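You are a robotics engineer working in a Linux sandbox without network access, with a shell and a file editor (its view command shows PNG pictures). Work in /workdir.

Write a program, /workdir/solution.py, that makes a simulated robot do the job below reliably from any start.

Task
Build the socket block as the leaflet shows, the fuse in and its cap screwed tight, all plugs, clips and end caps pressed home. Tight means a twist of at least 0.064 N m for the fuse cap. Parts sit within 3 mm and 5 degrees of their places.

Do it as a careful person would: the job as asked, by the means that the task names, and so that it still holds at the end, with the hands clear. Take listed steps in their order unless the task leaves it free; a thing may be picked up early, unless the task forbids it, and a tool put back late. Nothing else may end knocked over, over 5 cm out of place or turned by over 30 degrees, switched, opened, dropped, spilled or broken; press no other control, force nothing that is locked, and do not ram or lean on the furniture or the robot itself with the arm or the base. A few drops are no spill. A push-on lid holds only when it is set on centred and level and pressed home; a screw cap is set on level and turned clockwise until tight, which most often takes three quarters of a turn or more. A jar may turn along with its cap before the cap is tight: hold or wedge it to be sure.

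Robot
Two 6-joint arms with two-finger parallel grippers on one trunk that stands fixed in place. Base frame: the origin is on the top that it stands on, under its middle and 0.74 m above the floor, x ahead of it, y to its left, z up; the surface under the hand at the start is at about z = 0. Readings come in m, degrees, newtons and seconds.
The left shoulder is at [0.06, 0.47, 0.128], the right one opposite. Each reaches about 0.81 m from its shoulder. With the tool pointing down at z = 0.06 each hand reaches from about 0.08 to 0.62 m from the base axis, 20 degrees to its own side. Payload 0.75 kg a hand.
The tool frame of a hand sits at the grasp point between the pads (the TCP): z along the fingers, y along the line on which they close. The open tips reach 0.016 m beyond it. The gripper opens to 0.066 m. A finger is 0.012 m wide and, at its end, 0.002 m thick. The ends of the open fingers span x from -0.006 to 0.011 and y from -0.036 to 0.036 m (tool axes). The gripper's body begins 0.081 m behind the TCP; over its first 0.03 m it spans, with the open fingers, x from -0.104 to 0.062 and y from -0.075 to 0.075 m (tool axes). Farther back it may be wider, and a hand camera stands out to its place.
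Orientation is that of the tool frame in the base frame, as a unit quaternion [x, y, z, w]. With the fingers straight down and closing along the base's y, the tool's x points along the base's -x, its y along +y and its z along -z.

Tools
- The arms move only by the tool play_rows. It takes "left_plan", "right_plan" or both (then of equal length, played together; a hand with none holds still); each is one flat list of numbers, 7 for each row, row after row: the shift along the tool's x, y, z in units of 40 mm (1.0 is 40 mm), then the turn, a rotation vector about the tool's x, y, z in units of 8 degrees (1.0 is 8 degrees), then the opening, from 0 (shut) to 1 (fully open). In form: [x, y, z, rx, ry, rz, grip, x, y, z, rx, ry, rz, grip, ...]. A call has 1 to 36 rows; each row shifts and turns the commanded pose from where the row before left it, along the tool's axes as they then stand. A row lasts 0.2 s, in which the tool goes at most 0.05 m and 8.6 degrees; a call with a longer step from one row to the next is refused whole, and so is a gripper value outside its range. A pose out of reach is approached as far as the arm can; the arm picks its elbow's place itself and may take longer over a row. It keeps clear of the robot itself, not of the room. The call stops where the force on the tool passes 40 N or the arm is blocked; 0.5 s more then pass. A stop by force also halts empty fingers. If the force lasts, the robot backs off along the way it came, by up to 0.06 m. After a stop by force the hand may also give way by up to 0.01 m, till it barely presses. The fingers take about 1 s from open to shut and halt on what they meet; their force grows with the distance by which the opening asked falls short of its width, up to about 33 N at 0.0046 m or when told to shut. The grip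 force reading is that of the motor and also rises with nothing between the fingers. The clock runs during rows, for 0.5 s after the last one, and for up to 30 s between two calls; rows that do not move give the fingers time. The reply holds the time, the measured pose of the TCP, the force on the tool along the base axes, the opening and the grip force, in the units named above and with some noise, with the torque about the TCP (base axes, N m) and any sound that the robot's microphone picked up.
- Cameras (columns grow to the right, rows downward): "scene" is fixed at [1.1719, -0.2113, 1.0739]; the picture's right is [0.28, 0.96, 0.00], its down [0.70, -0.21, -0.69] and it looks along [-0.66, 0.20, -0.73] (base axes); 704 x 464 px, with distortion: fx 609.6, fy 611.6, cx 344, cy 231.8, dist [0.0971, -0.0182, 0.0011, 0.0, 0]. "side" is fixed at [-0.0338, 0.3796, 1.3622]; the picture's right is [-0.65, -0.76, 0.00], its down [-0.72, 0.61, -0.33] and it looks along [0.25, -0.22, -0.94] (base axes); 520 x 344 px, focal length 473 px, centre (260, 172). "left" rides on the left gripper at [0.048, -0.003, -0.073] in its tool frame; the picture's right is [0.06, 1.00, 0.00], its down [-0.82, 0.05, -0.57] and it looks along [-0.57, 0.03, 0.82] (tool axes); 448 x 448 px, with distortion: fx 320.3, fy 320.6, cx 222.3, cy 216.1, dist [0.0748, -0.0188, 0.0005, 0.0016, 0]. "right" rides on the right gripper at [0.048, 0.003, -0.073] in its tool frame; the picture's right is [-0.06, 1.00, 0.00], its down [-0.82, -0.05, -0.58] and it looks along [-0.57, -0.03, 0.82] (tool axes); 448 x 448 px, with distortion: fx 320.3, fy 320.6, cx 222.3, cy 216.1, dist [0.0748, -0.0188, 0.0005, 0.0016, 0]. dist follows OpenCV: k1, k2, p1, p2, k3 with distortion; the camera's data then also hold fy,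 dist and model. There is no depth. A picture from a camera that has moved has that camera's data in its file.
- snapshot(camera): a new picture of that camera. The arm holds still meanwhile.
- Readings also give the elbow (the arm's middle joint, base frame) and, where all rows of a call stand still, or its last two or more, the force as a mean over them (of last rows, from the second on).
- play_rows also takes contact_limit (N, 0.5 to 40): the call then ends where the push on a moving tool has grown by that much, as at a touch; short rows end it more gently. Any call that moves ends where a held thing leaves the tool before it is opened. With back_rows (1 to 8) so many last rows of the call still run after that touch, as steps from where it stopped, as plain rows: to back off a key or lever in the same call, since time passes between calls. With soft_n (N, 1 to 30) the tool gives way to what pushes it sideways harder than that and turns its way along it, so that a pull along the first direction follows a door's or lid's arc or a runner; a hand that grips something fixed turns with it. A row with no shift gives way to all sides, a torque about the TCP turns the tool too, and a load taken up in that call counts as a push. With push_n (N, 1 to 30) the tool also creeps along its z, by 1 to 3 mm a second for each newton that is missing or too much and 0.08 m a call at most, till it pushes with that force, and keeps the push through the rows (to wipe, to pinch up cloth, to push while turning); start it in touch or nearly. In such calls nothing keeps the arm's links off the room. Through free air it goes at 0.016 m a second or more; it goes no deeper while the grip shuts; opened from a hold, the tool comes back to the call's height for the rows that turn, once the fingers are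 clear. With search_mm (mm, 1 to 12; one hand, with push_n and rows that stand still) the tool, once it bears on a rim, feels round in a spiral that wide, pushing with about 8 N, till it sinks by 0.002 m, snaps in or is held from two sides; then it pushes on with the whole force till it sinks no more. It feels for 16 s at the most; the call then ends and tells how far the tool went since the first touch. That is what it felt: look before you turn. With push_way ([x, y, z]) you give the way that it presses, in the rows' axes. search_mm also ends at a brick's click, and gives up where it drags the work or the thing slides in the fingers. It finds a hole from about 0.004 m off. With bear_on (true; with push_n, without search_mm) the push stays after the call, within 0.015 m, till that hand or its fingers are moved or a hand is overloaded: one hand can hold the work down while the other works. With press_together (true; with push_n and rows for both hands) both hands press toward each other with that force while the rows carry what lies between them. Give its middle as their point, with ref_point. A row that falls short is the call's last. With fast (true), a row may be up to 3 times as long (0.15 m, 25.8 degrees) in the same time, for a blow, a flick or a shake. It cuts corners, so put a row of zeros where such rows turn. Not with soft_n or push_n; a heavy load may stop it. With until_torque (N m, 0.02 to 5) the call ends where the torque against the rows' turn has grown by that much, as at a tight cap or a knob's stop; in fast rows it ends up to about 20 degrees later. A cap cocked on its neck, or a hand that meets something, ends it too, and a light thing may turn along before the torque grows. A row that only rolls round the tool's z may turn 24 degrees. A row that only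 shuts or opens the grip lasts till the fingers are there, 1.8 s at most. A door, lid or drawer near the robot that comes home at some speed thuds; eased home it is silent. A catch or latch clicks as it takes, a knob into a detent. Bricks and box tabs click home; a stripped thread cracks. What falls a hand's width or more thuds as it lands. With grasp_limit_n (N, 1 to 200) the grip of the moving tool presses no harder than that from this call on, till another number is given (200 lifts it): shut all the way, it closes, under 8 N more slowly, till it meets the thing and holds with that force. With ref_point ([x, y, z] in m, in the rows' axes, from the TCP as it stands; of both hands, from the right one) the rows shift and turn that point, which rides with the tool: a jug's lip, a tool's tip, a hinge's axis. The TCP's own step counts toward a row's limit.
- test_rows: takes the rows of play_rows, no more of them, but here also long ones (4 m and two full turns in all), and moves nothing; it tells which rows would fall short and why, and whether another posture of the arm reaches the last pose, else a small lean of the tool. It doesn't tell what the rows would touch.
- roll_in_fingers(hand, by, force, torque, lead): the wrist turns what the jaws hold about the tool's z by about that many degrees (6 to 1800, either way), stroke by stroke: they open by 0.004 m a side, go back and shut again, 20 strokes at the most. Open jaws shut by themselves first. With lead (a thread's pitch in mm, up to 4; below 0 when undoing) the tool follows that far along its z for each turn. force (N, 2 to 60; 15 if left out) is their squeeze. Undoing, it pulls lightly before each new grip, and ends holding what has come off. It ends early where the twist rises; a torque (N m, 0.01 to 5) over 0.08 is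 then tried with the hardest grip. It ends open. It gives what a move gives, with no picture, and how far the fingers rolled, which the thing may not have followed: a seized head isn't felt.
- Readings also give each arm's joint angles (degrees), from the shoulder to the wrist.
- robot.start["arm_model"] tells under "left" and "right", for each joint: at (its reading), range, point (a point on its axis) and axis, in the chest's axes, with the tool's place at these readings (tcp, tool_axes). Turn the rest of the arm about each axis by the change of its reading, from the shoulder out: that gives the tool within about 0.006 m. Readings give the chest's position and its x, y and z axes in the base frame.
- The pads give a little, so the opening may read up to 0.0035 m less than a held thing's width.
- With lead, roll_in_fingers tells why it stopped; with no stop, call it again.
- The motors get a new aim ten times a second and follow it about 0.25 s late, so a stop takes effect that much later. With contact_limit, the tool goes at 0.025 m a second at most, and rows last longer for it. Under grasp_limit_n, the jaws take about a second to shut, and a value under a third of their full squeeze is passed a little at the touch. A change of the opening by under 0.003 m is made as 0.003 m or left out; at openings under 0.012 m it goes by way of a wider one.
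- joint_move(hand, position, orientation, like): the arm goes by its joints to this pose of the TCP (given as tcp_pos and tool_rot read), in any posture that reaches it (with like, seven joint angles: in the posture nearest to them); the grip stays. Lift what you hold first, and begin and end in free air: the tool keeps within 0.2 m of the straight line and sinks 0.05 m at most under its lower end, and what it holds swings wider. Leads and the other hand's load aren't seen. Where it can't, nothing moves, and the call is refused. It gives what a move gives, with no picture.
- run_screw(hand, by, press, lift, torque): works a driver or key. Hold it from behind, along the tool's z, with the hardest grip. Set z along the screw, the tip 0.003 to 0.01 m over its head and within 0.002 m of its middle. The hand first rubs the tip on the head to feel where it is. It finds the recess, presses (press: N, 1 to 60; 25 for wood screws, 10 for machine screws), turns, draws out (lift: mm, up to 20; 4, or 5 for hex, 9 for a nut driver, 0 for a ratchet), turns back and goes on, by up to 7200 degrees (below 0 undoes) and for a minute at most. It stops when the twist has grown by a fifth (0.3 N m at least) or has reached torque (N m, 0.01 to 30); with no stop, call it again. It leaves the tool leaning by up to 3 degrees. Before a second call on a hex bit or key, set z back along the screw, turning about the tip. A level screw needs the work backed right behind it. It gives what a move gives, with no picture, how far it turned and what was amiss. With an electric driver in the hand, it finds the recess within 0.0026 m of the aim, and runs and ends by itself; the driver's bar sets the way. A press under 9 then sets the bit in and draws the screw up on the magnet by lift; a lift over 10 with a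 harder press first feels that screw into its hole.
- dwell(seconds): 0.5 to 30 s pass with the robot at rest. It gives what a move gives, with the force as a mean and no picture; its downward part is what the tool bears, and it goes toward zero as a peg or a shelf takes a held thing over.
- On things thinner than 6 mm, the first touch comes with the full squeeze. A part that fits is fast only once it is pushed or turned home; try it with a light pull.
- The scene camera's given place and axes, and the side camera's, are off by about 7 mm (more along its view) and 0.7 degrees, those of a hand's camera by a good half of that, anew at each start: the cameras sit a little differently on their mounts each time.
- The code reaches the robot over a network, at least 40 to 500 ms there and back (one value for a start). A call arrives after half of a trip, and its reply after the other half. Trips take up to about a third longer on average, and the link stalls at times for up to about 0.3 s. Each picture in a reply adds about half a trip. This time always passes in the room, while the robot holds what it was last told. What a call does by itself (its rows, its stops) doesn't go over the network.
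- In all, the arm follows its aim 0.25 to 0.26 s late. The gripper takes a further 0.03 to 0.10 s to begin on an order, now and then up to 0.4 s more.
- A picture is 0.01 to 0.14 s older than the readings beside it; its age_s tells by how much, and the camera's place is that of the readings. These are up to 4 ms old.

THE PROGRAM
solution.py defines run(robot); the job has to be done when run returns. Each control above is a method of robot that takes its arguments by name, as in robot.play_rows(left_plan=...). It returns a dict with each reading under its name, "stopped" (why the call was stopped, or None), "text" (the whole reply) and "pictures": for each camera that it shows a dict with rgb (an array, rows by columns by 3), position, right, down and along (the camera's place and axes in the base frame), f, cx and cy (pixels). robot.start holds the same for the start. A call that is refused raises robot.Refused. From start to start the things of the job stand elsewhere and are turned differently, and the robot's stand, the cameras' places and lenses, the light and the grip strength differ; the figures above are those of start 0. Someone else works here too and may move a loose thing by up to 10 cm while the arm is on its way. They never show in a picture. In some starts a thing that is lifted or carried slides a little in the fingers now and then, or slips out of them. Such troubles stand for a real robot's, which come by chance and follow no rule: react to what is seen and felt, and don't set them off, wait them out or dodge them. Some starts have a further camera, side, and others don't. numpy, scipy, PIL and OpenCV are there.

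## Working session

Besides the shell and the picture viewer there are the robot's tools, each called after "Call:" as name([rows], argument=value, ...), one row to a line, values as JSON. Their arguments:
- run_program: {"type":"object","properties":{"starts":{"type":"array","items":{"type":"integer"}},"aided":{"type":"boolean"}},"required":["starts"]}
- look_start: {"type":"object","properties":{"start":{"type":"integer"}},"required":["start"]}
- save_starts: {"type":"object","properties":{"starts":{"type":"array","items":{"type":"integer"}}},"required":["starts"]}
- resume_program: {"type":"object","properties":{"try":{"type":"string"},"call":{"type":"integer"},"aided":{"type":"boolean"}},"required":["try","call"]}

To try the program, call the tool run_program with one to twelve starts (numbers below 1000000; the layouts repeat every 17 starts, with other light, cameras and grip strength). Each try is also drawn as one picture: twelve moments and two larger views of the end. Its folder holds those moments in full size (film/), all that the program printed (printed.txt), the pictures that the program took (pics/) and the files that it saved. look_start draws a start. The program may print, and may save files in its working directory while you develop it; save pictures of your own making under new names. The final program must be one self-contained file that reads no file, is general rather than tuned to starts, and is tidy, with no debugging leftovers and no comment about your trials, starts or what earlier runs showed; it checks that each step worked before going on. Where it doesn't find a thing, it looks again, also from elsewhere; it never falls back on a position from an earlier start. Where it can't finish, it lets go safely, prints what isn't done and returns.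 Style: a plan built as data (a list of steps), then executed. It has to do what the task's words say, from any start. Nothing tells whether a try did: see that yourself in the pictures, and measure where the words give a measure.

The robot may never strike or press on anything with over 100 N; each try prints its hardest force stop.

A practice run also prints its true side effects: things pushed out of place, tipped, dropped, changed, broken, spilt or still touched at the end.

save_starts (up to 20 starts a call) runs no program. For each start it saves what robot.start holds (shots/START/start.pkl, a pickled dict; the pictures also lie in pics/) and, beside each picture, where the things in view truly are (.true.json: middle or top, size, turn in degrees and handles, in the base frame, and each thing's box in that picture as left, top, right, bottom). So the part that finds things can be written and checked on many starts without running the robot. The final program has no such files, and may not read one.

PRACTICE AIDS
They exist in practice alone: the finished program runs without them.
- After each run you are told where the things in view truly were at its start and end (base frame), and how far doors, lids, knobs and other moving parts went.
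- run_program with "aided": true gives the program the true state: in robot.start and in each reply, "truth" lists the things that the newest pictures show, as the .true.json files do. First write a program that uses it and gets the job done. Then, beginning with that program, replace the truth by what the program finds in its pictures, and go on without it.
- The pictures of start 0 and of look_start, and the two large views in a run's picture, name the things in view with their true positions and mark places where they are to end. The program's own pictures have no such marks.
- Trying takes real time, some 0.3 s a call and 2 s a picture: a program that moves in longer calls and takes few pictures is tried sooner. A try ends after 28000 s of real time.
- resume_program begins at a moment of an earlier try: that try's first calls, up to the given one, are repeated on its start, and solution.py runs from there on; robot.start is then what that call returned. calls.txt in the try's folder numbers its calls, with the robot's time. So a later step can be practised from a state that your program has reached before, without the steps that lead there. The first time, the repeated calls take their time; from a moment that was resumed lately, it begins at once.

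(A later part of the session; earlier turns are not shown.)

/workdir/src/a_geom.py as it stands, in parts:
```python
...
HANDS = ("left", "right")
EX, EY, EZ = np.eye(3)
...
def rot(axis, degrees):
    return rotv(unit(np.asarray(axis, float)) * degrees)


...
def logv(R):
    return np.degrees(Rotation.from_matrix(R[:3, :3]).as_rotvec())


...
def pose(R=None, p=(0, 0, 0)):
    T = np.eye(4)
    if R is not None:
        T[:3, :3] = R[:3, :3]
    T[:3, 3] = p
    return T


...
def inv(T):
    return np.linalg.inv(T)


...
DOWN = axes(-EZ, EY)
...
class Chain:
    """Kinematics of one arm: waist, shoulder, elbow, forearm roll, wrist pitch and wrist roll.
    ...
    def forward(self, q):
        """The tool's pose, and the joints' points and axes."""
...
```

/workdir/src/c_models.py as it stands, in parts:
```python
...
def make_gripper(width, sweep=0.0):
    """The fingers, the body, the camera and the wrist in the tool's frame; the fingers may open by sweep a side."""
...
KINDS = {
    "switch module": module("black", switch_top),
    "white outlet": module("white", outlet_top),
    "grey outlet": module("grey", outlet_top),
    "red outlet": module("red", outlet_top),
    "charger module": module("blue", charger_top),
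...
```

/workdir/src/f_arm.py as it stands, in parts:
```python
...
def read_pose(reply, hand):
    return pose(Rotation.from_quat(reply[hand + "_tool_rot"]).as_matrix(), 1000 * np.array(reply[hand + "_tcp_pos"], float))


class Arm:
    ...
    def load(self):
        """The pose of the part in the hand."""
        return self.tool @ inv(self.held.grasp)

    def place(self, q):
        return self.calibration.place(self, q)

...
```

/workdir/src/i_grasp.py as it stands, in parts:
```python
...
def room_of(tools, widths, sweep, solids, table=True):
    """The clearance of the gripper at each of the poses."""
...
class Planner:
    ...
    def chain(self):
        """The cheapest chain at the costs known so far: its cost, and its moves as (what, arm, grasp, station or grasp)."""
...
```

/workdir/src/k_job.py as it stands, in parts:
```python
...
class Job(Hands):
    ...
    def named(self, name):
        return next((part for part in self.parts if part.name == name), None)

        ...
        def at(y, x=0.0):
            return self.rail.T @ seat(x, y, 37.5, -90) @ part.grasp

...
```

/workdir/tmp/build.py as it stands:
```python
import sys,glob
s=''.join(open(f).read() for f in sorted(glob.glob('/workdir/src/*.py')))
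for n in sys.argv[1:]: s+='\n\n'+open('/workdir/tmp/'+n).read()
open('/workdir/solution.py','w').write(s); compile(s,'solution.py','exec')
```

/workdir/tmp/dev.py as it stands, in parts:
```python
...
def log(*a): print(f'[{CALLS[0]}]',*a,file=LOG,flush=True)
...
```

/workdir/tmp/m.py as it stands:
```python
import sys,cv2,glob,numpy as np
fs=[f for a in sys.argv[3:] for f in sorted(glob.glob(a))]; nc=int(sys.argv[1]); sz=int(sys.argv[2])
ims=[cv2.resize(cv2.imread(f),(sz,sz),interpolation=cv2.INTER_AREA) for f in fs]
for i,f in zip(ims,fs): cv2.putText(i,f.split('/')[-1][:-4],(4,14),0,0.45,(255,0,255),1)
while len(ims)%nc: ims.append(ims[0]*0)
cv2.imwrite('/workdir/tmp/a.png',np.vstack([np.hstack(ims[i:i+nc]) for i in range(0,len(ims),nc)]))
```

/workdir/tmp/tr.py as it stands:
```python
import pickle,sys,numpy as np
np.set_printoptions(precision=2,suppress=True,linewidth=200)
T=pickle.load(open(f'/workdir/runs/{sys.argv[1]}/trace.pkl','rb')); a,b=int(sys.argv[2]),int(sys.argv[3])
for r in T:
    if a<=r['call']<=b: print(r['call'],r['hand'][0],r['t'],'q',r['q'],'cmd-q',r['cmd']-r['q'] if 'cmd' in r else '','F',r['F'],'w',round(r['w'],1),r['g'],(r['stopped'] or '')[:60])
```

```bash
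cd /workdir && cut -c1-420 runs/019_start3/log.txt | head -70
```

```text
[2] 40 0 0 {'stopped': None, 'right hand would fall short': "row 17, 18, 19, 20, 21, 22, 23, 24, 25, 26, 27, 28, 29, 30 (row 17: the arm would meet the robot's body; short by 0.006 m and 0.0 degrees; no clear posture reaches the last pose from here)"}
[3] 40 0 90 right hand would fall short: row 17, 18, 19, 20, 21, 22, 23, 24, 25, 26, 27, 28, 29, 30 (row 17: the arm would meet the robot's body; short by 0.008 m and 0.0 degrees; no clear posture reaches the last pose from here; it does with the tool turned by [7.0, 29.0, 1.0] degrees about the base axes)
[4] 40 0 180 right hand would fall short: row 10, 11, 12, 13, 14, 15, 16, 17, 18, 19, 20, 21, 22, 23, 24, 25, 26, 27, 28, 29, 30 (row 10: joint 6 at its end (1 is at the shoulder); short by 0.008 m and 1.0 degrees; no clear posture reaches the last pose from here; it does with the tool turned by [7.0, 29.0, 1.0] degrees about the base axes)
[5] 40 0 -90 right hand would fall short: row 17, 18, 19, 20, 21, 22, 23, 24, 25, 26, 27, 28, 29, 30 (row 17: the arm would meet the robot's body; short by 0.007 m and 0.0 degrees; no clear posture reaches the last pose from here; it does with the tool turned by [7.0, 29.0, 1.0] degrees about the base axes)
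[6] 40 -80 0 right hand would fall short: row 20, 21, 22, 23, 24, 25, 26, 27, 28, 29, 30 (row 20: the arm would meet the robot's body; short by 0.006 m and 0.0 degrees; no clear posture reaches the last pose from here; it does with the tool turned by [-15.0, 26.0, 0.0] degrees about the base axes)
[7] 40 -80 90 right hand would fall short: row 20, 21, 22, 23, 24, 25, 26, 27, 28, 29, 30 (row 20: the arm would meet the robot's body; short by 0.006 m and 0.0 degrees; no clear posture reaches the last pose from here; it does with the tool turned by [-15.0, 26.0, 0.0] degrees about the base axes)
[8] 40 -80 180 right hand would fall short: row 15, 16, 17, 18, 19, 20, 21, 22, 23, 24, 25, 26, 27, 28, 29, 30 (row 15: joint 6 at its end (1 is at the shoulder); short by 0.008 m and 1.0 degrees; no clear posture reaches the last pose from here; it does with the tool turned by [7.0, 29.0, 1.0] degrees about the base axes)
[9] 40 -80 -90 right hand would fall short: row 20, 21, 22, 23, 24, 25, 26, 27, 28, 29, 30 (row 20: the arm would meet the robot's body; short by 0.006 m and 0.0 degrees; no clear posture reaches the last pose from here; it does with the tool turned by [-15.0, 26.0, 0.0] degrees about the base axes)
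[10] 40 60 0 right hand would fall short: row 14, 15, 16, 17, 18, 19, 20, 21, 22, 23, 24, 25, 26, 27, 28, 29, 30 (row 14: the arm would meet the robot's body; short by 0.003 m and 0.0 degrees; no clear posture reaches the last pose from here; it does with the tool turned by [7.0, 29.0, 1.0] degrees about the base axes)
[11] 40 60 90 right hand would fall short: row 15, 16, 17, 18, 19, 20, 21, 22, 23, 24, 25, 26, 27, 28, 29, 30 (row 15: the arm would meet the robot's body; short by 0.01 m and 0.0 degrees; no clear posture reaches the last pose from here; it does with the tool turned by [7.0, 29.0, 1.0] degrees about the base axes)
[12] 40 60 180 right hand would fall short: row 7, 8, 9, 10, 11, 12, 13, 14, 15, 16, 17, 18, 19, 20, 21, 22, 23, 24, 25, 26, 27, 28, 29, 30 (row 7: joint 6 at its end (1 is at the shoulder); short by 0.008 m and 1.0 degrees; no clear posture reaches the last pose from here; it does with the tool turned by [7.0, 29.0, 1.0] degrees about the base axes)
[13] 40 60 -90 right hand would fall short: row 14, 15, 16, 17, 18, 19, 20, 21, 22, 23, 24, 25, 26, 27, 28, 29, 30 (row 14: the arm would meet the robot's body; short by 0.003 m and 0.0 degrees; no clear posture reaches the last pose from here; it does with the tool turned by [7.0, 29.0, 1.0] degrees about the base axes)
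[14] 150 0 0 right hand would fall short: row 17, 18, 19, 20, 21, 22, 23, 24, 25, 26, 27, 28, 29, 30 (row 17: the arm would meet the robot's body; short by 0.008 m and 0.0 degrees; no clear posture reaches the last pose from here; it does with the tool turned by [7.0, 29.0, 1.0] degrees about the base axes)
[15] 150 0 90 right hand would fall short: row 17, 18, 19, 20, 21, 22, 23, 24, 25, 26, 27, 28, 29, 30 (row 17: the arm would meet the robot's body; short by 0.009 m and 0.0 degrees; no clear posture reaches the last pose from here; it does with the tool turned by [7.0, 29.0, 1.0] degrees about the base axes)
[16] 150 0 180 right hand would fall short: row 10, 11, 12, 13, 14, 15, 16, 17, 18, 19, 20, 21, 22, 23, 24, 25, 26, 27, 28, 29, 30 (row 10: joint 6 at its end (1 is at the shoulder); short by 0.008 m and 1.0 degrees; no clear posture reaches the last pose from here; it does with the tool turned by [7.0, 29.0, 1.0] degrees about the base axes)
[17] 150 0 -90 right hand would fall short: row 17, 18, 19, 20, 21, 22, 23, 24, 25, 26, 27, 28, 29, 30 (row 17: the arm would meet the robot's body; short by 0.007 m and 0.0 degrees; no clear posture reaches the last pose from here; it does with the tool turned by [7.0, 29.0, 1.0] degrees about the base axes)
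[18] 150 -80 0 right hand would fall short: row 20, 21, 22, 23, 24, 25, 26, 27, 28, 29, 30 (row 20: the arm would meet the robot's body; short by 0.008 m and 0.0 degrees; no clear posture reaches the last pose from here; it does with the tool turned by [-15.0, 26.0, 0.0] degrees about the base axes)
[19] 150 -80 90 right hand would fall short: row 20, 21, 22, 23, 24, 25, 26, 27, 28, 29, 30 (row 20: the arm would meet the robot's body; short by 0.007 m and 0.0 degrees; no clear posture reaches the last pose from here; it does with the tool turned by [-15.0, 26.0, 0.0] degrees about the base axes)
[20] 150 -80 180 right hand would fall short: row 14, 15, 16, 17, 18, 19, 20, 21, 22, 23, 24, 25, 26, 27, 28, 29, 30 (row 14: joint 6 at its end (1 is at the shoulder); short by 0.007 m and 0.0 degrees; no clear posture reaches the last pose from here; it does with the tool turned by [7.0, 29.0, 1.0] degrees about the base axes)
[21] 150 -80 -90 right hand would fall short: row 20, 21, 22, 23, 24, 25, 26, 27, 28, 29, 30 (row 20: the arm would meet the robot's body; short by 0.007 m and 0.0 degrees; no clear posture reaches the last pose from here; it does with the tool turned by [-15.0, 26.0, 0.0] degrees about the base axes)
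[22] 150 60 0 right hand would fall short: row 1, 14, 15, 16, 17, 18, 19, 20, 21, 22, 23, 24, 25, 26, 27, 28, 29, 30 (row 1: the arm is stretched; short by 0.006 m and 2.0 degrees; no clear posture reaches the last pose from here; it does with the tool turned by [7.0, 29.0, 1.0] degrees about the base axes)
[23] 150 60 90 right hand would fall short: row 1, 14, 15, 16, 17, 18, 19, 20, 21, 22, 23, 24, 25, 26, 27, 28, 29, 30 (row 1: the arm is stretched; short by 0.005 m and 3.0 degrees; no clear posture reaches the last pose from here; it does with the tool turned by [7.0, 29.0, 1.0] degrees about the base axes)
[24] 150 60 180 right hand would fall short: row 1, 7, 8, 9, 10, 11, 12, 13, 14, 15, 16, 17, 18, 19, 20, 21, 22, 23, 24, 25, 26, 27, 28, 29, 30 (row 1: the arm is stretched; short by 0.005 m and 2.0 degrees; no clear posture reaches the last pose from here; it does with the tool turned by [7.0, 29.0, 1.0] degrees about the base axes)
[25] 150 60 -90 right hand would fall short: row 14, 15, 16, 17, 18, 19, 20, 21, 22, 23, 24, 25, 26, 27, 28, 29, 30 (row 14: the arm would meet the robot's body; short by 0.003 m and 0.0 degrees; no clear posture reaches the last pose from here; it does with the tool turned by [7.0, 29.0, 1.0] degrees about the base axes)
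[27] time: 6.5
left_tcp_pos: [0.348, 0.3528, 0.2669]
left_tool_rot: [0.192, 0.981, 0.002, -0.013]
left_ft_force: [4.2, -2.6, 1.0]
left_moment: [-0.05, -0.1, 0.0]
left_width: 0.0659
left_gripper_force: 0.0
left_joint angles: [22.2, -7.8, 0.0, 91.5, 0.0, 97.9, 0.0]
left_elbow: [0.0772, 0.463, 0.4328]
right_tcp_pos: [0.171, -0.0035, 0.0585]
right_tool_rot: [-0.617, 0.787, -0.015, -0.017]
right_ft_force: [3.7, 15.5, 0.2]
right_moment: [-0.33, 0.03, 0.04]
right_width: 0.0659
right_gripper_force: 0.0
right_joint angles: [76.6, 30.8, 0.0, 78.1, -0.1, 73.8, 0.5]
right_elbow: [0.1072, -0.271, 0.355]
right hand out of reach, approached as far as the arm can: row 5 (row 5: the arm would meet the robot's body; short by 0.011 m and 0.0 degrees)
right joints allow a turn about the tool's z of: [170.0, -170.0]
chest position: [0.0, 0.0, 0.1279]
chest axes: [[1.0, 0.0, 0.0], [0.0, 1.0, 0.0], [0.0, 0.0, 1.0]]
[27] ['stopped', 'text', 'time', 'left_tcp_pos', 'left_tool_rot', 'left_ft_force', 'left_moment', 'left_width', 'left_gripper_force', 'left_joint angles', 'left_elbow', 'right_tcp_pos', 'right_tool_rot', 'right_ft_force', 'right_moment', 'right_width', 'right_gripper_force', 'right_joint angles', 'right_elbow', 'right hand out of reach, approached as far as the arm can', "right joints allow a turn about the tool's z 
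[27] None
[28] time: 7.9
left_tcp_pos: [0.3479, 0.3529, 0.267]
left_tool_rot: [0.192, 0.981, 0.002, -0.013]
left_ft_force: [4.4, -1.7, 0.8]
left_moment: [-0.04, -0.09, -0.02]
left_width: 0.0659
left_gripper_force: 0.2
left_joint angles: [22.1, -7.9, 0.0, 91.5, 0.0, 97.9, 0.0]
left_elbow: [0.0772, 0.463, 0.4328]
right_tcp_pos: [0.248, -0.0057, 0.074]
right_tool_rot: [-0.617, 0.787, -0.005, -0.006]
right_ft_force: [-5.3, -13.7, -2.2]
right_moment: [0.29, -0.11, 0.0]
right_width: 0.0659
right_gripper_force: 0.0
right_joint angles: [68.0, 33.0, 0.0, 71.3, -0.1, 76.7, -8.2]
right_elbow: [0.1402, -0.2719, 0.347]
right joints allow a turn about the tool's z of: [180.0, -160.0]
chest position: [0.0, 0.0, 0.1279]
chest axes: [[1.0, 0.0, 0.0], [0.0, 1.0, 0.0], [0.0, 0.0, 1.0]]
[28] end; robot time 0 cpu 1
```

```bash
cd /workdir
cat > tmp/x_k.py <<'E'
import re
@guarded
def run(robot):
    st=robot.start
    chest=pose(np.array(st["chest axes"],float).T,1000*np.array(st["chest position"],float))
    ch={h:Chain(st['arm_model'][h],chest) for h in HANDS}
    cur={h:read_pose(st,h) for h in HANDS}
    def rows(A,Bs):
        out=[]
        for B in Bs:
            l=inv(A)@B; out+=[*l[:3,3]/40,*logv(l)/8,1.0]; A=B
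        return [float(v) for v in out]
    def jm(h,T):
        r=robot.joint_move(hand=h,position=[float(v) for v in T[:3,3]/1000],orientation=[float(v) for v in Rotation.from_matrix(T[:3,:3]).as_quat()])
        cur[h]=T; return r
    jm('right',ch['right'].forward(np.array([22.,-88,80,0,98,0]))[0])
    for yawl in (0,90,-90):
        L=pose(rot(EZ,-60+yawl)@DOWN,(300,0,200))
        jm('left',L)
        for name,R,z in (('down',rot(EZ,60)@DOWN,200),('down90',rot(EZ,150)@DOWN,200),('down-90',rot(EZ,-30)@DOWN,200),('45',rot(EZ,60)@rot(EY,-45)@DOWN,200),('side',rot(EZ,60)@rot(EY,-70)@DOWN,200),('sidehigh',rot(EZ,60)@rot(EY,-70)@DOWN,320)):
            ds=np.arange(300,-40,-10)
            Ts=[pose(R,(300-0.5*d,-0.866*d,z)) for d in ds]
            r=robot.test_rows(right_plan=rows(cur['right'],Ts))
            t=r['text']; m=re.findall(r'\(row (\d+): ([^;]*); short by ([\d.]+)',t)
            out=''
            if m:
                k=int(m[0][0])-1; T=Ts[max(k-1,0)]
                out=f'd={ds[k]} {m[0][1]} {m[0][2]} my room {room_of(T[None],np.array([66.]),0.0,[s.at(L) for s in make_gripper(66)],False)[0]:.0f}'
            log(yawl,name,out,t[:0 if m else 100], t[22:70] if m else '')
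E
python3 tmp/build.py dev.py x_k.py
```

```text
(no output)
```

Call:
run_program(starts=[3])

```text
start 3: the program ran to its end; ended at 10 s after 22 calls; force stops 0; side effects: none; picture: runs/020_start3/film.png
truly, at the start (base frame, m): switch module middle [0.481, 0.005, 0.033], turned -112.0 degrees; white outlet module middle [0.495, 0.414, 0.03], turned 59.0 degrees; grey outlet module middle [0.482, -0.085, 0.03], turned -118.0 degrees; red outlet module middle [0.47, 0.075, 0.03], turned -90.0 degrees; charger module middle [0.429, -0.178, 0.03], turned 83.0 degrees; data module middle [0.501, 0.161, 0.03], turned -91.0 degrees; end cap middle [0.215, 0.316, 0.021], turned 180.0 degrees; end cap middle [0.348, 0.26, 0.019], turned 62.0 degrees; fuse cap middle [0.481, -0.282, 0.02], turned -4.0 degrees; cord clip middle [0.261, -0.401, 0.011], turned -91.0 degrees; cord clip middle [0.392, -0.297, 0.019], turned 131.0 degrees; outlet tester middle [0.255, 0.39, 0.044], turned 0.0 degrees; plug timer middle [0.335, 0.338, 0.033], turned 87.0 degrees; phone charger middle [0.33, 0.468, 0.019], turned -179.0 degrees; memory stick middle [0.24, -0.265, 0.042], turned 0.0 degrees; card reader middle [0.295, -0.265, 0.039], turned 0.0 degrees
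truly, at the end (base frame, m): switch module middle [0.481, 0.005, 0.033], turned -112.0 degrees; white outlet module middle [0.495, 0.414, 0.03], turned 59.0 degrees; grey outlet module middle [0.482, -0.085, 0.03], turned -118.0 degrees; red outlet module middle [0.47, 0.075, 0.03], turned -90.0 degrees; charger module middle [0.429, -0.178, 0.03], turned 83.0 degrees; data module middle [0.501, 0.161, 0.03], turned -91.0 degrees; fuse middle [0.375, -0.34, 0.028], turned -90.0 degrees; end cap middle [0.215, 0.316, 0.021], turned 180.0 degrees; end cap middle [0.348, 0.26, 0.019], turned 62.0 degrees; fuse cap middle [0.481, -0.282, 0.02], turned -4.0 degrees; cord clip middle [0.261, -0.401, 0.011], turned -91.0 degrees; cord clip middle [0.392, -0.297, 0.019], turned 131.0 degrees; outlet tester middle [0.255, 0.39, 0.044], turned 0.0 degrees; plug timer middle [0.335, 0.338, 0.033], turned 87.0 degrees; phone charger middle [0.33, 0.468, 0.019], turned -179.0 degrees; memory stick middle [0.24, -0.265, 0.042], turned 0.0 degrees
```

```bash
cd /workdir && cut -c1-220 runs/020_start3/log.txt | head -70
```

```text
[3] 0 down d=120 the arm would meet the other arm 0.004 my room -25  short: row 19, 20, 21, 22, 23, 24, 25, 26, 27, 2
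[4] 0 down90 d=70 the arm would meet the other arm 0.008 my room -28  short: row 24, 25, 26, 27, 28, 29, 30, 31, 32, 3
[5] 0 down-90 d=70 the arm would meet the other arm 0.009 my room -28  short: row 24, 25, 26, 27, 28, 29, 30, 31, 32, 3
[6] 0 45 d=300 the arm would meet the robot's body 0.004 my room 5  short: row 1, 27, 28, 29, 30, 31, 32, 33, 34 (ro
[7] 0 side d=300 the arm would meet the robot's body 0.021 my room 5  short: row 1, 2, 3, 4, 5, 34 (row 1: the arm wou
[8] 0 sidehigh d=300 the arm would meet the robot's body 0.02 my room 5  short: row 1, 2, 3, 4, 5, 30, 31, 32, 33, 34 (ro
[10] 90 down d=120 the arm would meet the other arm 0.004 my room -25  short: row 19, 20, 21, 22, 23, 24, 25, 26, 27, 2
[11] 90 down90 d=70 the arm would meet the other arm 0.008 my room -28  short: row 24, 25, 26, 27, 28, 29, 30, 31, 32, 3
[12] 90 down-90 d=70 the arm would meet the other arm 0.009 my room -28  short: row 24, 25, 26, 27, 28, 29, 30, 31, 32, 3
[13] 90 45 d=300 the arm would meet the robot's body 0.004 my room 5  short: row 1, 27, 28, 29, 30, 31, 32, 33, 34 (ro
[14] 90 side d=300 the arm would meet the robot's body 0.021 my room 5  short: row 1, 2, 3, 4, 5, 34 (row 1: the arm wou
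[15] 90 sidehigh d=300 the arm would meet the robot's body 0.02 my room 5  short: row 1, 2, 3, 4, 5, 30, 31, 32, 33, 34 (ro
[17] -90 down d=120 the arm would meet the other arm 0.004 my room -25  short: row 19, 20, 21, 22, 23, 24, 25, 26, 27, 2
[18] -90 down90 d=110 the arm would meet the other arm 0.006 my room -25  short: row 20, 21, 22, 23, 24, 25, 26, 27, 28, 2
[19] -90 down-90 d=110 the arm would meet the other arm 0.005 my room -25  short: row 20, 21, 22, 23, 24, 25, 26, 27, 28, 2
[20] -90 45 d=300 the arm would meet the robot's body 0.004 my room 5  short: row 1, 27, 28, 29, 30, 31, 32, 33, 34 (ro
[21] -90 side d=300 the arm would meet the robot's body 0.021 my room 5  short: row 1, 2, 3, 4, 5, 34 (row 1: the arm wou
[22] -90 sidehigh d=300 the arm would meet the robot's body 0.02 my room 5  short: row 1, 2, 3, 4, 5, 30, 31, 32, 33, 34 (ro
[22] end; robot time 0 cpu 1
```

```bash
cd /workdir && cut -c1-200 runs/018_start7/log.txt | sed -n '21,75p'; ls runs/018_start7 | grep v0[01] | tr '\n' ' '
```

```text
[47] === step 0 end cap t 89.4 18:32:19
[51] confirm end cap [-0.22  0.12 -0.44  0.01 -0.32 -0.01] <fill 0.46 edges 0.95/110 q 2.37 lead 13>
[51] plan end cap 0.0 [('pick', 'left', 0), ('fit', 'left', 0)]
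[53] before grasp end cap [ 0.03 -0.01 -0.33 -0.03  0.01 -0.27] <fill 0.69 edges 0.89/68 q 2.47 lead 0> <cam 0.91/270 ok 0.7>
[56] at grasp end cap [ 0.61  0.32  0.58 -0.05  0.03 -0.12] sweep 7.0 width 32.0
[57] closed 17.0 of 18.0 [ 0.23 -0.38  0.79 -0.16  0.03 -0.01]
[59] inspect 1 end cap [-0.57  0.03  1.93  0.08  1.29 -0.23] share 0.91 of 61 [-2, -2, -8, -4, -8, -13, 0, -4, 0, -12] width 17.0 <cam 0.84/193 ok 0.8>
[59] plan end cap 0.0 [('fit', 'left', 1)]
[63] inspect 2 end cap [ 0.19 -0.   -1.06 -0.03  0.21  0.06] share 0.75 of 108 [0, -16, -1, -2, -19, -1, -8, -2, -8, -4] width 17.0 <cam 0.72/231 ok 0.7> <cam 0.80/361 ok 0.7>
[70]   hover [0. 0.] [ 2.58 -1.25  7.44 -0.73 -0.6   0.24]
[71]   feel 0 [ 2.19 -1.12  7.21 -0.72 -0.71  0.13] [11.5, -5.5, 31.1] 
[72]   feel 2 [ 1.69 -1.13  6.94 -0.73 -0.6   0.02] [11.0, -4.7, 31.3] 
[73]   feel 4 [ 1.18 -1.06  6.67 -0.73 -0.48  0.02] [8.4, -4.0, 33.1] 
[74]   feel 7 [ 0.78 -0.95  6.47 -0.73 -0.48  0.02] [8.9, -4.0, 34.1] 
[81]   hover [-0.2  0.2] [-0.25 -0.37  4.92 -0.38 -0.25 -0.09]
[82]   feel 0 [-0.53 -0.27  4.11 -0.5  -0.25 -0.08] [4.6, -3.7, 31.2] 
[83]   feel 2 [-0.22 -0.34  3.99 -0.49 -0.37 -0.07] [0.1, 1.9, 28.3] 
[84]   feel 4 [-0.22 -0.38  4.02 -0.61 -0.26  0.04] [2.6, -1.1, 29.4] 
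[85]   feel 7 [-0.21 -0.38  3.92 -0.61 -0.26  0.04] [3.6, -0.5, 30.8] 
[92]   hover [0.  0.4] [-0.36  0.31 -0.11  0.08  0.09  0.05]
[93]   feel 0 [-0.41  1.25 -3.65  0.1  -0.04 -0.02] [0.9, -1.8, 4.3] 
[94]   push 9 [  0.2  161.32  47.21] [2.3, -1.7, 13.4] 
[95]   push 12 [ -0.18 161.32  43.52] [6.7, -5.9, 17.6] 
[96]   push 15 [  0.87 161.02  42.27] [6.6, -3.9, 24.3] snap
[97] pressed end cap True [-1.21  1.05 -6.45 -0.39  1.08  0.94]
[99] inspect 2 end cap [ 0.06 -0.16 -5.31  0.06  0.75  0.68] share 0.76 of 106 [-14, -25, -20, -12, -21, -2, -21, 0, -13, -18] width 17.0 <cam 0.70/207 ok 1.1> <cam 0.74/226 ok 1.1>
[99] seen [-1.24  0.8  -1.23 -0.45  1.82  0.23]
[106] measure end cap [ 0.16  0.05  1.85  0.75 -1.97 -0.09] <fill 0.41 edges 0.94/108 q 2.29 lead 0> at [ -1.07 160.84  34.52] 90.1
[106] RESULT end cap True [-1.07  0.84  0.62  0.29 -0.15  0.13]
[106] saved s0
[106] === step 1 switch module t 202.5 18:33:21
[111] confirm switch module [ 0.18 -0.1   0.06  0.    0.02  0.01] <fill 0.42 edges 0.82/303 q 2.06 lead 141>
[111] plan switch module 1.6 [('pick', 'right', 0), ('fit', 'right', 0)]
[113] before grasp switch module [ 0.14 -0.3   0.51 -0.47 -0.37 -0.18] <fill 0.37 edges 0.75/229 q 1.88 lead 0> <cam 0.82/512 ok 1.0>
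[117] at grasp switch module [ 1.15 -0.47  0.06 -0.12 -0.12  0.02] sweep 7.0 width 56.0
[118] closed 41.6 of 41.6 [ 2.16 -0.18 -2.42 -0.01 -0.16  0.  ]
[120] inspect 1 switch module [-0.14  0.05 -1.7   0.03 -0.42  0.09] share 0.66 of 297 [0, -70, -8, 0, -90, -67, -41, -2, -65, -63] width 41.6 <cam 0.82/392 ok 1.7>
[120] plan switch module 1.2 [('fit', 'right', 0)]
[122] inspect 1 switch module [-0.22  0.02  0.03  0.01 -0.11  0.07] share 0.69 of 296 [0, -58, -9, -4, -95, -70, -36, -5, -77, -80] width 41.6 <cam 0.80/271 ok 1.3>
[131] lowered switch module [ 0.4   0.61  0.01  0.1  -0.23  0.21]
[132]   slide to -180 0 [-1.09  0.43  0.97  0.34 -0.12 -0.28] [-5.6, -8.2, 0.4]
[133]   slide to -164 0 [-1.08  2.02  1.02  0.34 -0.2  -0.08] [-7.8, -9.9, 0.1]
[134]   slide to -139.9 0.0 [-0.93  1.88  1.02  0.5  -0.1   0.14] [-7.2, -10.3, 1.6]
[135]   slide to -115.8 0.0 [-1.07  1.63  1.34  0.67  0.    0.2 ] [-7.4, -11.5, 2.1]
[136]   slide to -92.0 0.0 [-1.    2.76  1.13  0.67  0.11  0.12] [-5.1, -10.4, -1.2]
[137]   slide to -67.0 0.0 [-1.16  1.95  0.89  0.5   0.06  0.22] [-6.8, -11.9, -0.1]
[138]   slide to -42.8 0.0 [-1.19  2.29  0.95  0.41 -0.08  0.33] [-7.9, -12.9, -2.1]
[139]   slide to -18.4 0.0 [-1.29  2.74  1.33  0.24  0.03 -0.01] [-7.6, -14.1, -2.7]
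[140]   slide to 6.4 0.0 [-1.05  1.86  1.34  0.39 -0.06  0.05] [-8.5, -16.6, -3.7]
[141]   slide to 30.4 0.0 [-1.49  2.8   1.53  0.31  0.1   0.27] [-10.2, -19.7, -2.0]
[142]   slide to 55.3 0.0 [-1.34  3.36  1.43  0.52 -0.09  0.01] [-9.6, -23.8, -3.4]
[144] TROUBLE the right arm cannot reach that far
[150] confirm switch module [ 0.56  0.54 -3.1  -0.64  0.14 -0.5 ] <fill 0.43 edges 0.78/310 q 1.99 lead 88>
[150] plan switch module 2.5 [('pick', 'right', 15), ('fit', 'right', 15)]
[153] before grasp switch module [ 0.13  0.24 -0.33  0.06  0.09  0.15] <fill 0.66 edges 0.80/213 q 2.26 lead 0> <cam 0.84/467 ok 1.1>
v0051_0_confirm.jpg v0051_1_confirm.jpg v0053_2_before.jpg v0059_3_inspect.jpg v0063_4_inspect.jpg v0063_5_inspect.jpg v0099_6_inspect.jpg v0099_7_inspect.jpg v0106_8_measure.jpg v0106_9_measure.jpg v0111_0_confirm.jpg v0111_1_confirm.jpg v0113_2_before.jpg v0120_3_inspect.jpg v0122_4_inspect.jpg v0150_5_confirm.jpg v0150_6_confirm.jpg v0153_7_before.jpg v0160_8_inspect.jpg v0164_9_inspect.jpg v0196_0_inspect.jpg 
```

```bash
cd /workdir && python3 tmp/tr.py 018_start7 62 97 | cut -c1-170; python3 tmp/m.py 3 480 'runs/018_start7/v005[39]*.jpg' 'runs/018_start7/v0063*.jpg' 'runs/018_start7/v0099*.jpg'
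```

```text
64 l 152.8 q [-54.44 -62.07  88.74   5.46  59.79 -54.97] cmd-q [-0.09  1.37  0.52  0.18 -0.62 -0.34] F [1.3, 0.1, 12.6] w 17.0 23.8 
65 l 153.7 q [-54.42 -62.06  89.25   5.71  58.73 -55.14] cmd-q [-0.22  1.85  0.55 -0.51 -0.08 -0.2 ] F [4.1, -1.1, 18.4] w 17.0 24.0 
66 l 154.6 q [-54.36 -62.06  89.27   5.52  58.68 -54.99] cmd-q [-0.37  2.29  0.69 -0.59  0.48 -0.13] F [3.7, -0.3, 19.0] w 17.0 24.0 
67 l 155.5 q [-54.34 -62.06  89.26   5.42  58.76 -55.15] cmd-q [-0.51  2.68  0.83 -0.63  0.68 -0.14] F [2.4, 3.1, 19.7] w 17.0 24.0 
68 l 156.4 q [-54.4  -62.01  89.22   5.5   58.85 -55.37] cmd-q [-0.59  2.67  1.01 -0.77  0.8   0.28] F [7.8, -3.4, 23.2] w 17.0 23.7 
69 l 157.3 q [-54.38 -62.01  89.23   5.39  58.9  -55.29] cmd-q [-0.69  2.71  1.15 -0.78  0.9   0.43] F [8.3, -2.1, 22.9] w 17.0 23.9 
70 l 158.3 q [-54.4  -61.96  89.21   5.35  59.02 -55.17] cmd-q [-0.77  2.7   1.31 -0.72  0.87  0.45] F [9.1, -4.8, 25.2] w 17.0 23.9 
71 l 159.3 q [-54.48 -62.04  89.38   5.47  58.87 -55.2 ] cmd-q [-0.77  3.06  1.52 -0.75  0.16  0.49] F [11.5, -5.5, 31.1] w 17.3 23.7 
72 l 160.2 q [-54.49 -62.03  89.42   5.36  58.88 -55.04] cmd-q [-0.7   3.23  1.61 -0.94  0.18  0.37] F [11.0, -4.7, 31.3] w 17.3 24.4 
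73 l 161.1 q [-54.49 -62.02  89.47   5.24  58.9  -54.99] cmd-q [-0.69  3.41  1.7  -0.86  0.2   0.14] F [8.4, -4.0, 33.1] w 17.3 23.7 
74 l 162.1 q [-54.53 -62.06  89.57   5.25  58.84 -55.04] cmd-q [-0.65  3.72  1.81 -0.88  0.3   0.13] F [8.9, -4.0, 34.1] w 17.3 24.3 
75 l 163.0 q [-54.56 -62.06  89.64   5.26  58.77 -55.08] cmd-q [-0.49  2.49  1.45 -0.48 -0.2   0.26] F [6.5, -3.3, 29.7] w 17.3 24.5 
76 l 163.9 q [-54.66 -61.71  89.04   5.4   59.63 -55.2 ] cmd-q [-0.44  2.44  0.98 -0.52  0.26  0.41] F [0.0, 6.1, 17.9] w 17.3 24.2 
77 l 164.9 q [-54.71 -61.85  89.39   5.45  59.27 -55.3 ] cmd-q [-0.18  2.6   1.61 -0.88 -0.12  0.7 ] F [7.4, -5.5, 30.1] w 17.3 24.4 
78 l 165.9 q [-54.63 -61.89  89.46   5.25  59.19 -54.9 ] cmd-q [-0.1   2.66  1.6  -0.79 -0.19  0.44] F [5.3, -3.9, 29.5] w 17.3 23.5 
79 l 166.8 q [-54.63 -61.9   89.65   5.3   58.84 -54.95] cmd-q [-0.11  2.7   1.33 -0.46  0.07  0.06] F [6.0, -6.1, 30.4] w 17.3 24.3 
80 l 167.8 q [-54.62 -61.89  89.64   5.3   58.85 -54.94] cmd-q [-0.06  2.72  0.54 -0.53  0.57 -0.05] F [-0.2, 4.5, 17.4] w 17.3 24.3 
81 l 168.7 q [-54.6  -61.87  89.6    5.26  59.03 -55.01] cmd-q [-0.05  2.73  0.53 -0.47  0.53 -0.08] F [-1.5, 5.4, 19.5] w 17.3 23.8 
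82 l 169.7 q [-54.6  -61.89  89.81   5.2   58.75 -54.99] cmd-q [-0.05  3.03  1.19 -0.26 -0.03 -0.11] F [4.6, -3.7, 31.2] w 17.3 24.3 
83 l 170.6 q [-54.61 -61.88  89.82   5.31  58.66 -55.07] cmd-q [-0.04  3.2   0.77 -0.41  0.08 -0.06] F [0.1, 1.9, 28.3] w 17.3 25.0 
84 l 171.5 q [-54.54 -61.89  89.84   5.13  58.63 -55.01] cmd-q [-0.09  3.39  0.87 -0.6   0.23 -0.  ] F [2.6, -1.1, 29.4] w 17.3 23.8 
85 l 172.4 q [-54.54 -61.89  89.84   5.13  58.61 -55.01] cmd-q [-0.2   3.66  1.01 -0.59  0.34 -0.07] F [3.6, -0.5, 30.8] w 17.3 24.0 
86 l 173.3 q [-54.5  -61.95  89.95   5.05  58.48 -54.94] cmd-q [-0.18  2.49  1.22 -0.36  0.01  0.01] F [4.1, -2.1, 28.5] w 17.3 23.9 
87 l 174.2 q [-54.49 -61.83  89.73   5.09  58.83 -55.05] cmd-q [-0.22  2.72  0.21 -0.01  0.73  0.  ] F [-2.9, 7.2, 17.1] w 17.3 24.1 
88 l 175.2 q [-54.85 -61.03  89.45   5.27  59.33 -54.93] cmd-q [ 0.13  1.93  0.34 -0.03  0.37  0.04] F [-3.7, 2.2, 8.7] w 17.9 24.0 
89 l 176.1 q [-54.67 -60.66  90.28   4.79  58.47 -55.27] cmd-q [ 0.37 -1.45  0.4   0.29  0.65  0.15] F [8.0, -15.8, -3.1] w 17.0 23.8 
90 l 177.0 q [-54.29 -61.09  89.78   5.2   59.75 -54.56] cmd-q [ 0.08 -1.58 -0.37  0.39  0.06 -0.14] F [-2.1, 2.0, -6.5] w 17.0 23.8 
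91 l 177.9 q [-54.43 -61.49  89.73   5.47  59.37 -54.94] cmd-q [-0.28 -1.42 -0.47  0.13 -0.27 -0.32] F [-0.8, 0.2, -5.2] w 17.0 24.2 
92 l 178.9 q [-54.56 -61.2   89.65   5.27  58.89 -55.11] cmd-q [-0.18  0.61 -0.5  -0.23  0.   -0.17] F [-5.9, 6.5, 1.1] w 17.0 24.1 
93 l 179.8 q [-54.54 -61.05  90.19   5.42  58.14 -55.11] cmd-q [ 0.02  0.77  0.01 -0.02  0.3   0.02] F [0.9, -1.8, 4.3] w 17.0 24.1 
94 l 180.9 q [-54.5  -60.51  90.41   4.98  57.79 -55.12] cmd-q [-0.09  1.63  0.85 -0.26  0.17 -0.12] F [2.3, -1.7, 13.4] w 17.0 23.4 
95 l 182.1 q [-54.32 -60.1   90.58   4.48  57.38 -55.07] cmd-q [-0.22  2.04  1.07 -0.35  0.25 -0.17] F [6.7, -5.9, 17.6] w 17.0 24.4 
96 l 183.2 q [-54.01 -59.99  90.68   3.95  56.91 -54.84] cmd-q [-0.36  2.6   1.33 -0.42  0.33 -0.34] F [6.6, -3.9, 24.3] w 17.0 23.9 
97 l 184.1 q [-54.02 -60.04  90.72   4.07  56.86 -54.91] cmd-q [-0.03 -0.15 -0.1  -0.11  0.12 -0.03] F [-0.7, 1.1, -3.1] w 17.0 24.1 
```

View /workdir/tmp/a.png

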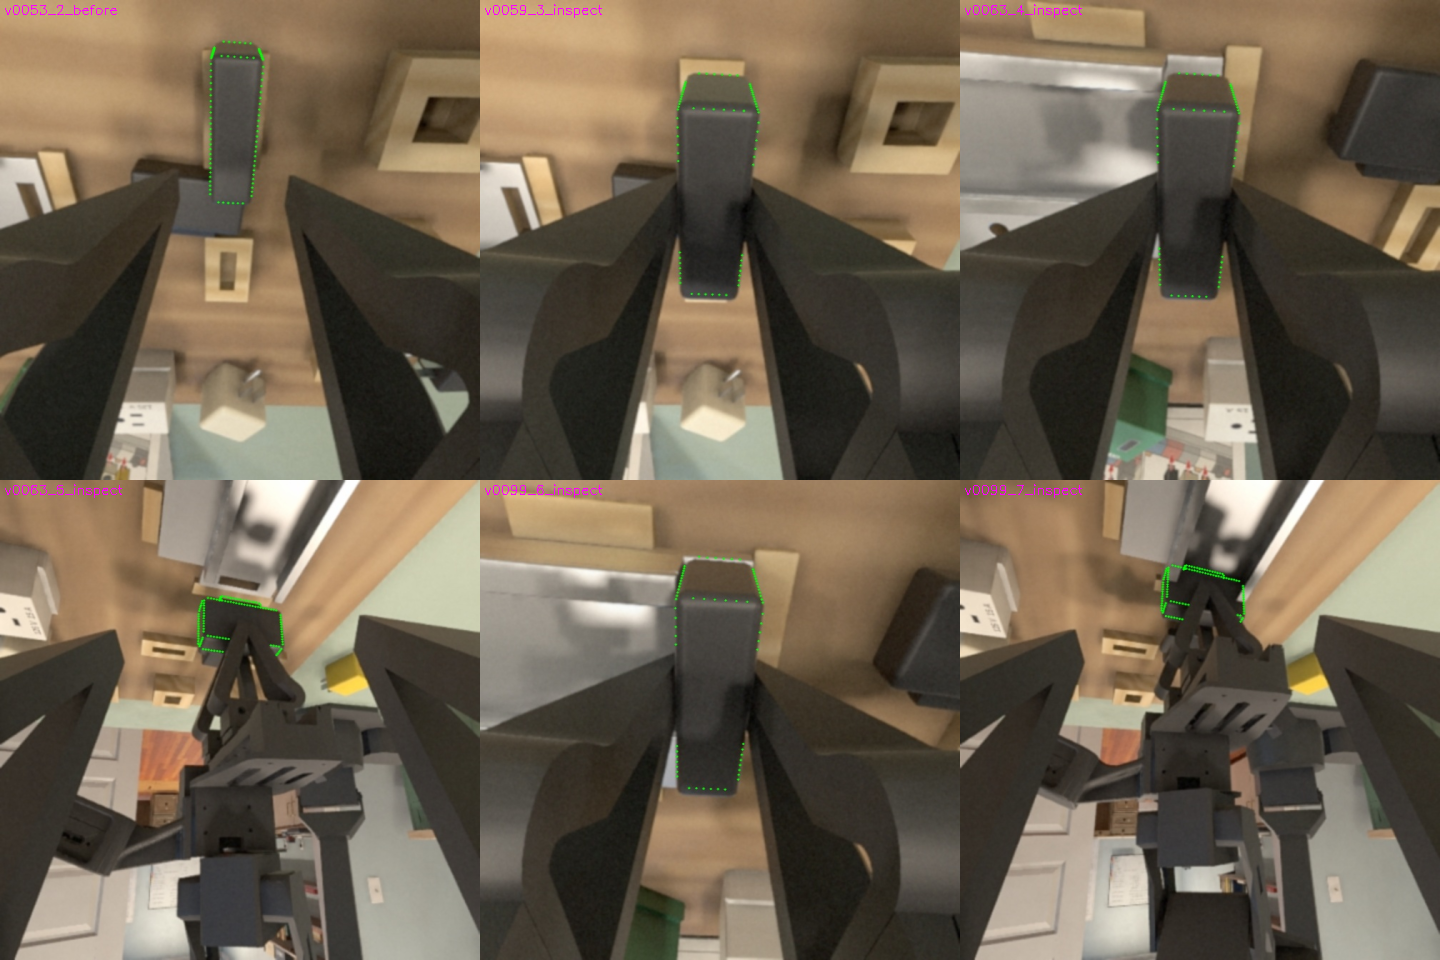

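```bash
cd /workdir && ls start0/pics shots/0 shots/0/pics 2>/dev/null | tr '\n' ' '; python3 - <<'E'
import json,glob
for f in sorted(glob.glob('/workdir/shots/0/pics/*scene*.true.json')):
    d=json.load(open(f)); 
    for t in (d if isinstance(d,list) else d.get('things',d)): print(json.dumps(t)[:200])
E
```

```text
shots/0: pics start.pkl  shots/0/pics: 000_left.json 000_left.png 000_left.true.json 000_right.json 000_right.png 000_right.true.json 000_scene.json 000_scene.png 000_scene.true.json 000_side.json 000_side.png 000_side.true.json  start0/pics: 000_left.json 000_left.png 000_right.json 000_right.png 000_scene.json 000_scene.png 000_side.json 000_side.png {"name": "switch module", "centre": [0.494, -0.008, 0.033], "size": [0.05, 0.05, 0.045], "yaw": 65.0, "tilt": 0, "foot_top_z": [0.01, 0.055], "box": [342, 311, 369, 343]}
{"name": "white outlet module", "centre": [0.466, 0.309, 0.03], "size": [0.05, 0.05, 0.04], "yaw": -180.0, "tilt": 0, "foot_top_z": [0.01, 0.05], "box": [475, 264, 508, 297]}
{"name": "grey outlet module", "centre": [0.428, -0.096, 0.03], "size": [0.05, 0.05, 0.04], "yaw": 93.0, "tilt": 0, "foot_top_z": [0.01, 0.05], "box": [291, 295, 322, 329]}
{"name": "red outlet module", "centre": [0.47, 0.075, 0.03], "size": [0.05, 0.05, 0.04], "yaw": -90.0, "tilt": 0, "foot_top_z": [0.01, 0.05], "box": [375, 291, 405, 325]}
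{"name": "charger module", "centre": [0.463, -0.199, 0.03], "size": [0.05, 0.05, 0.04], "yaw": -109.0, "tilt": 0, "foot_top_z": [0.01, 0.05], "box": [245, 322, 275, 353]}
{"name": "data module", "centre": [0.47, 0.155, 0.03], "size": [0.05, 0.05, 0.04], "yaw": -90.0, "tilt": 0, "foot_top_z": [0.01, 0.05], "box": [410, 283, 441, 316]}
{"name": "fuse", "centre": [0.375, -0.34, 0.028], "size": [0.006, 0.006, 0.032], "yaw": -90.0, "tilt": 0, "foot_top_z": [0.012, 0.044], "box": [181, 314, 186, 322]}
{"name": "end cap", "centre": [0.142, 0.332, 0.009], "size": [0.018, 0.058, 0.039], "yaw": 130.0, "tilt": 90, "foot_top_z": [0.0, 0.018], "box": [428, 179, 455, 199]}
{"name": "end cap", "centre": [0.411, 0.308, 0.019], "size": [0.018, 0.058, 0.039], "yaw": 10.0, "tilt": 90, "foot_top_z": [0.01, 0.028], "box": [464, 254, 494, 276]}
{"name": "fuse cap", "centre": [0.518, -0.344, 0.02], "size": [0.021, 0.021, 0.019], "yaw": 7.0, "tilt": 0, "foot_top_z": [0.01, 0.029], "box": [184, 375, 197, 390]}
{"name": "cord clip", "centre": [0.181, -0.336, 0.009], "size": [0.018, 0.022, 0.027], "yaw": 78.0, "tilt": 90, "foot_top_z": [0.0, 0.018], "box": [171, 250, 185, 263]}
{"name": "cord clip", "centre": [0.371, -0.309, 0.019], "size": [0.018, 0.022, 0.027], "yaw": 72.0, "tilt": 90, "foot_top_z": [0.01, 0.028], "box": [192, 310, 207, 325]}
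{"name": "outlet tester", "centre": [0.297, 0.376, 0.037], "size": [0.036, 0.032, 0.062], "yaw": 179.0, "tilt": 33, "foot_top_z": [-0.001, 0.075], "box": [475, 203, 496, 229]}
{"name": "plug timer", "centre": [0.488, 0.391, 0.03], "size": [0.042, 0.04, 0.058], "yaw": 14.0, "tilt": 90, "foot_top_z": [0.01, 0.05], "box": [515, 268, 543, 296]}
{"name": "phone charger", "centre": [0.402, 0.43, 0.025], "size": [0.032, 0.03, 0.058], "yaw": -86.0, "tilt": 90, "foot_top_z": [0.01, 0.04], "box": [515, 235, 538, 261]}
{"name": "memory stick", "centre": [0.24, -0.265, 0.042], "size": [0.018, 0.009, 0.049], "yaw": 0.0, "tilt": 0, "foot_top_z": [0.017, 0.066], "box": [207, 249, 214, 267]}
```

View /workdir/runs/018_start3/film.png

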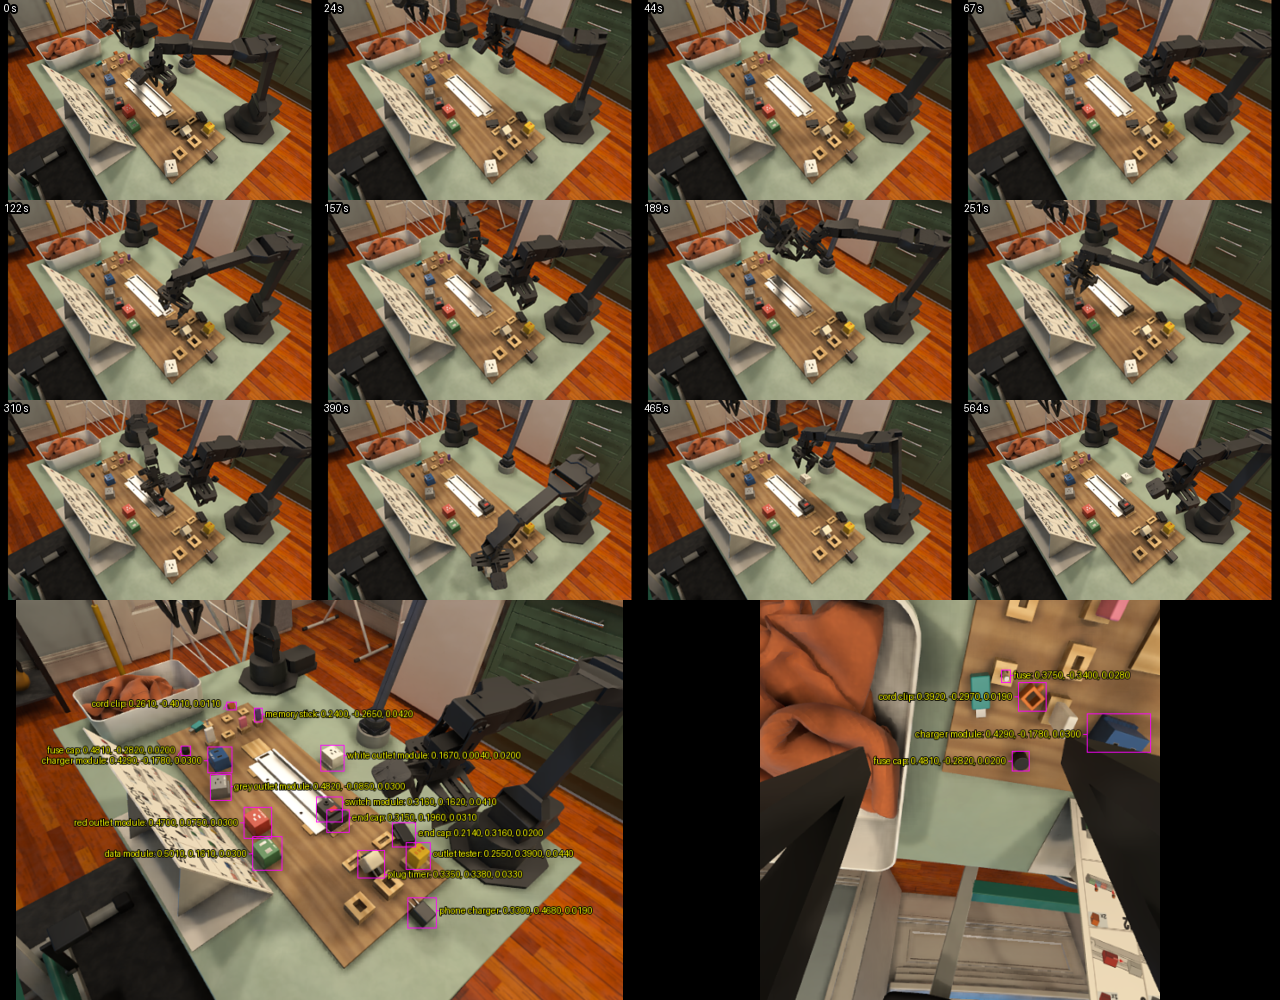

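```bash
cd /workdir && cat > tmp/ld.py <<'E'
import sys,types,builtins,pickle,glob,os
os.chdir('/workdir')
exec(open('/workdir/tmp/lib.py').read())
builtins.GL=globals()
def load(path):
    u=pickle.Unpickler(open(path,'rb')); u.persistent_load=lambda i: None if i=='robot' else KINDS[i]
    return u.load()[1]
E
cat > tmp/q.py <<'E'
exec(open('/workdir/tmp/ld.py').read())
job=load('runs/018_start3/s1.pkl'); T=pickle.load(open('runs/018_start3/trace.pkl','rb'))
w=job.named('white outlet'); 
for r in T:
    if r['call'] in (212,213): print(r['call'],inv(w.T)@job.arms[0].place(r['q']),r['w'])
print(job.arms[0].chain.limits, job.arms[1].chain.limits)
import collections
for run in ('018_start3','018_start7'):
    T=pickle.load(open(f'runs/{run}/trace.pkl','rb'))
    F=np.array([r['F'] for r in T if r.get('force',0) is None and r['call']<200]); print(np.percentile(F[:,2],[1,5,25,50,75,95,99]))
E
python3 tmp/q.py
```

```text
212 [[-1.    0.   -0.    2.51]
 [ 0.    1.   -0.   -0.24]
 [ 0.   -0.   -1.   10.89]
 [ 0.    0.    0.    1.  ]] 56.300000000000004
213 [[-1.    0.   -0.    2.46]
 [ 0.    1.   -0.   -0.16]
 [ 0.   -0.   -1.   10.99]
 [ 0.    0.    0.    1.  ]] 45.0
[[-175.01  174.99]
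 [-182.78   -8.78]
 [  -9.22  166.78]
 [-174.97  175.03]
 [-105.03  125.97]
 [-175.05  174.95]] [[-174.99  175.01]
 [-182.78   -8.78]
 [  -9.23  166.77]
 [-175.03  174.97]
 [-105.03  125.97]
 [-174.95  175.05]]
[-9.48 -7.25 -3.4  -0.8   3.52  5.2   5.6 ]
[-11.12  -7.92  -3.3    3.     6.2   25.98  30.71]
```

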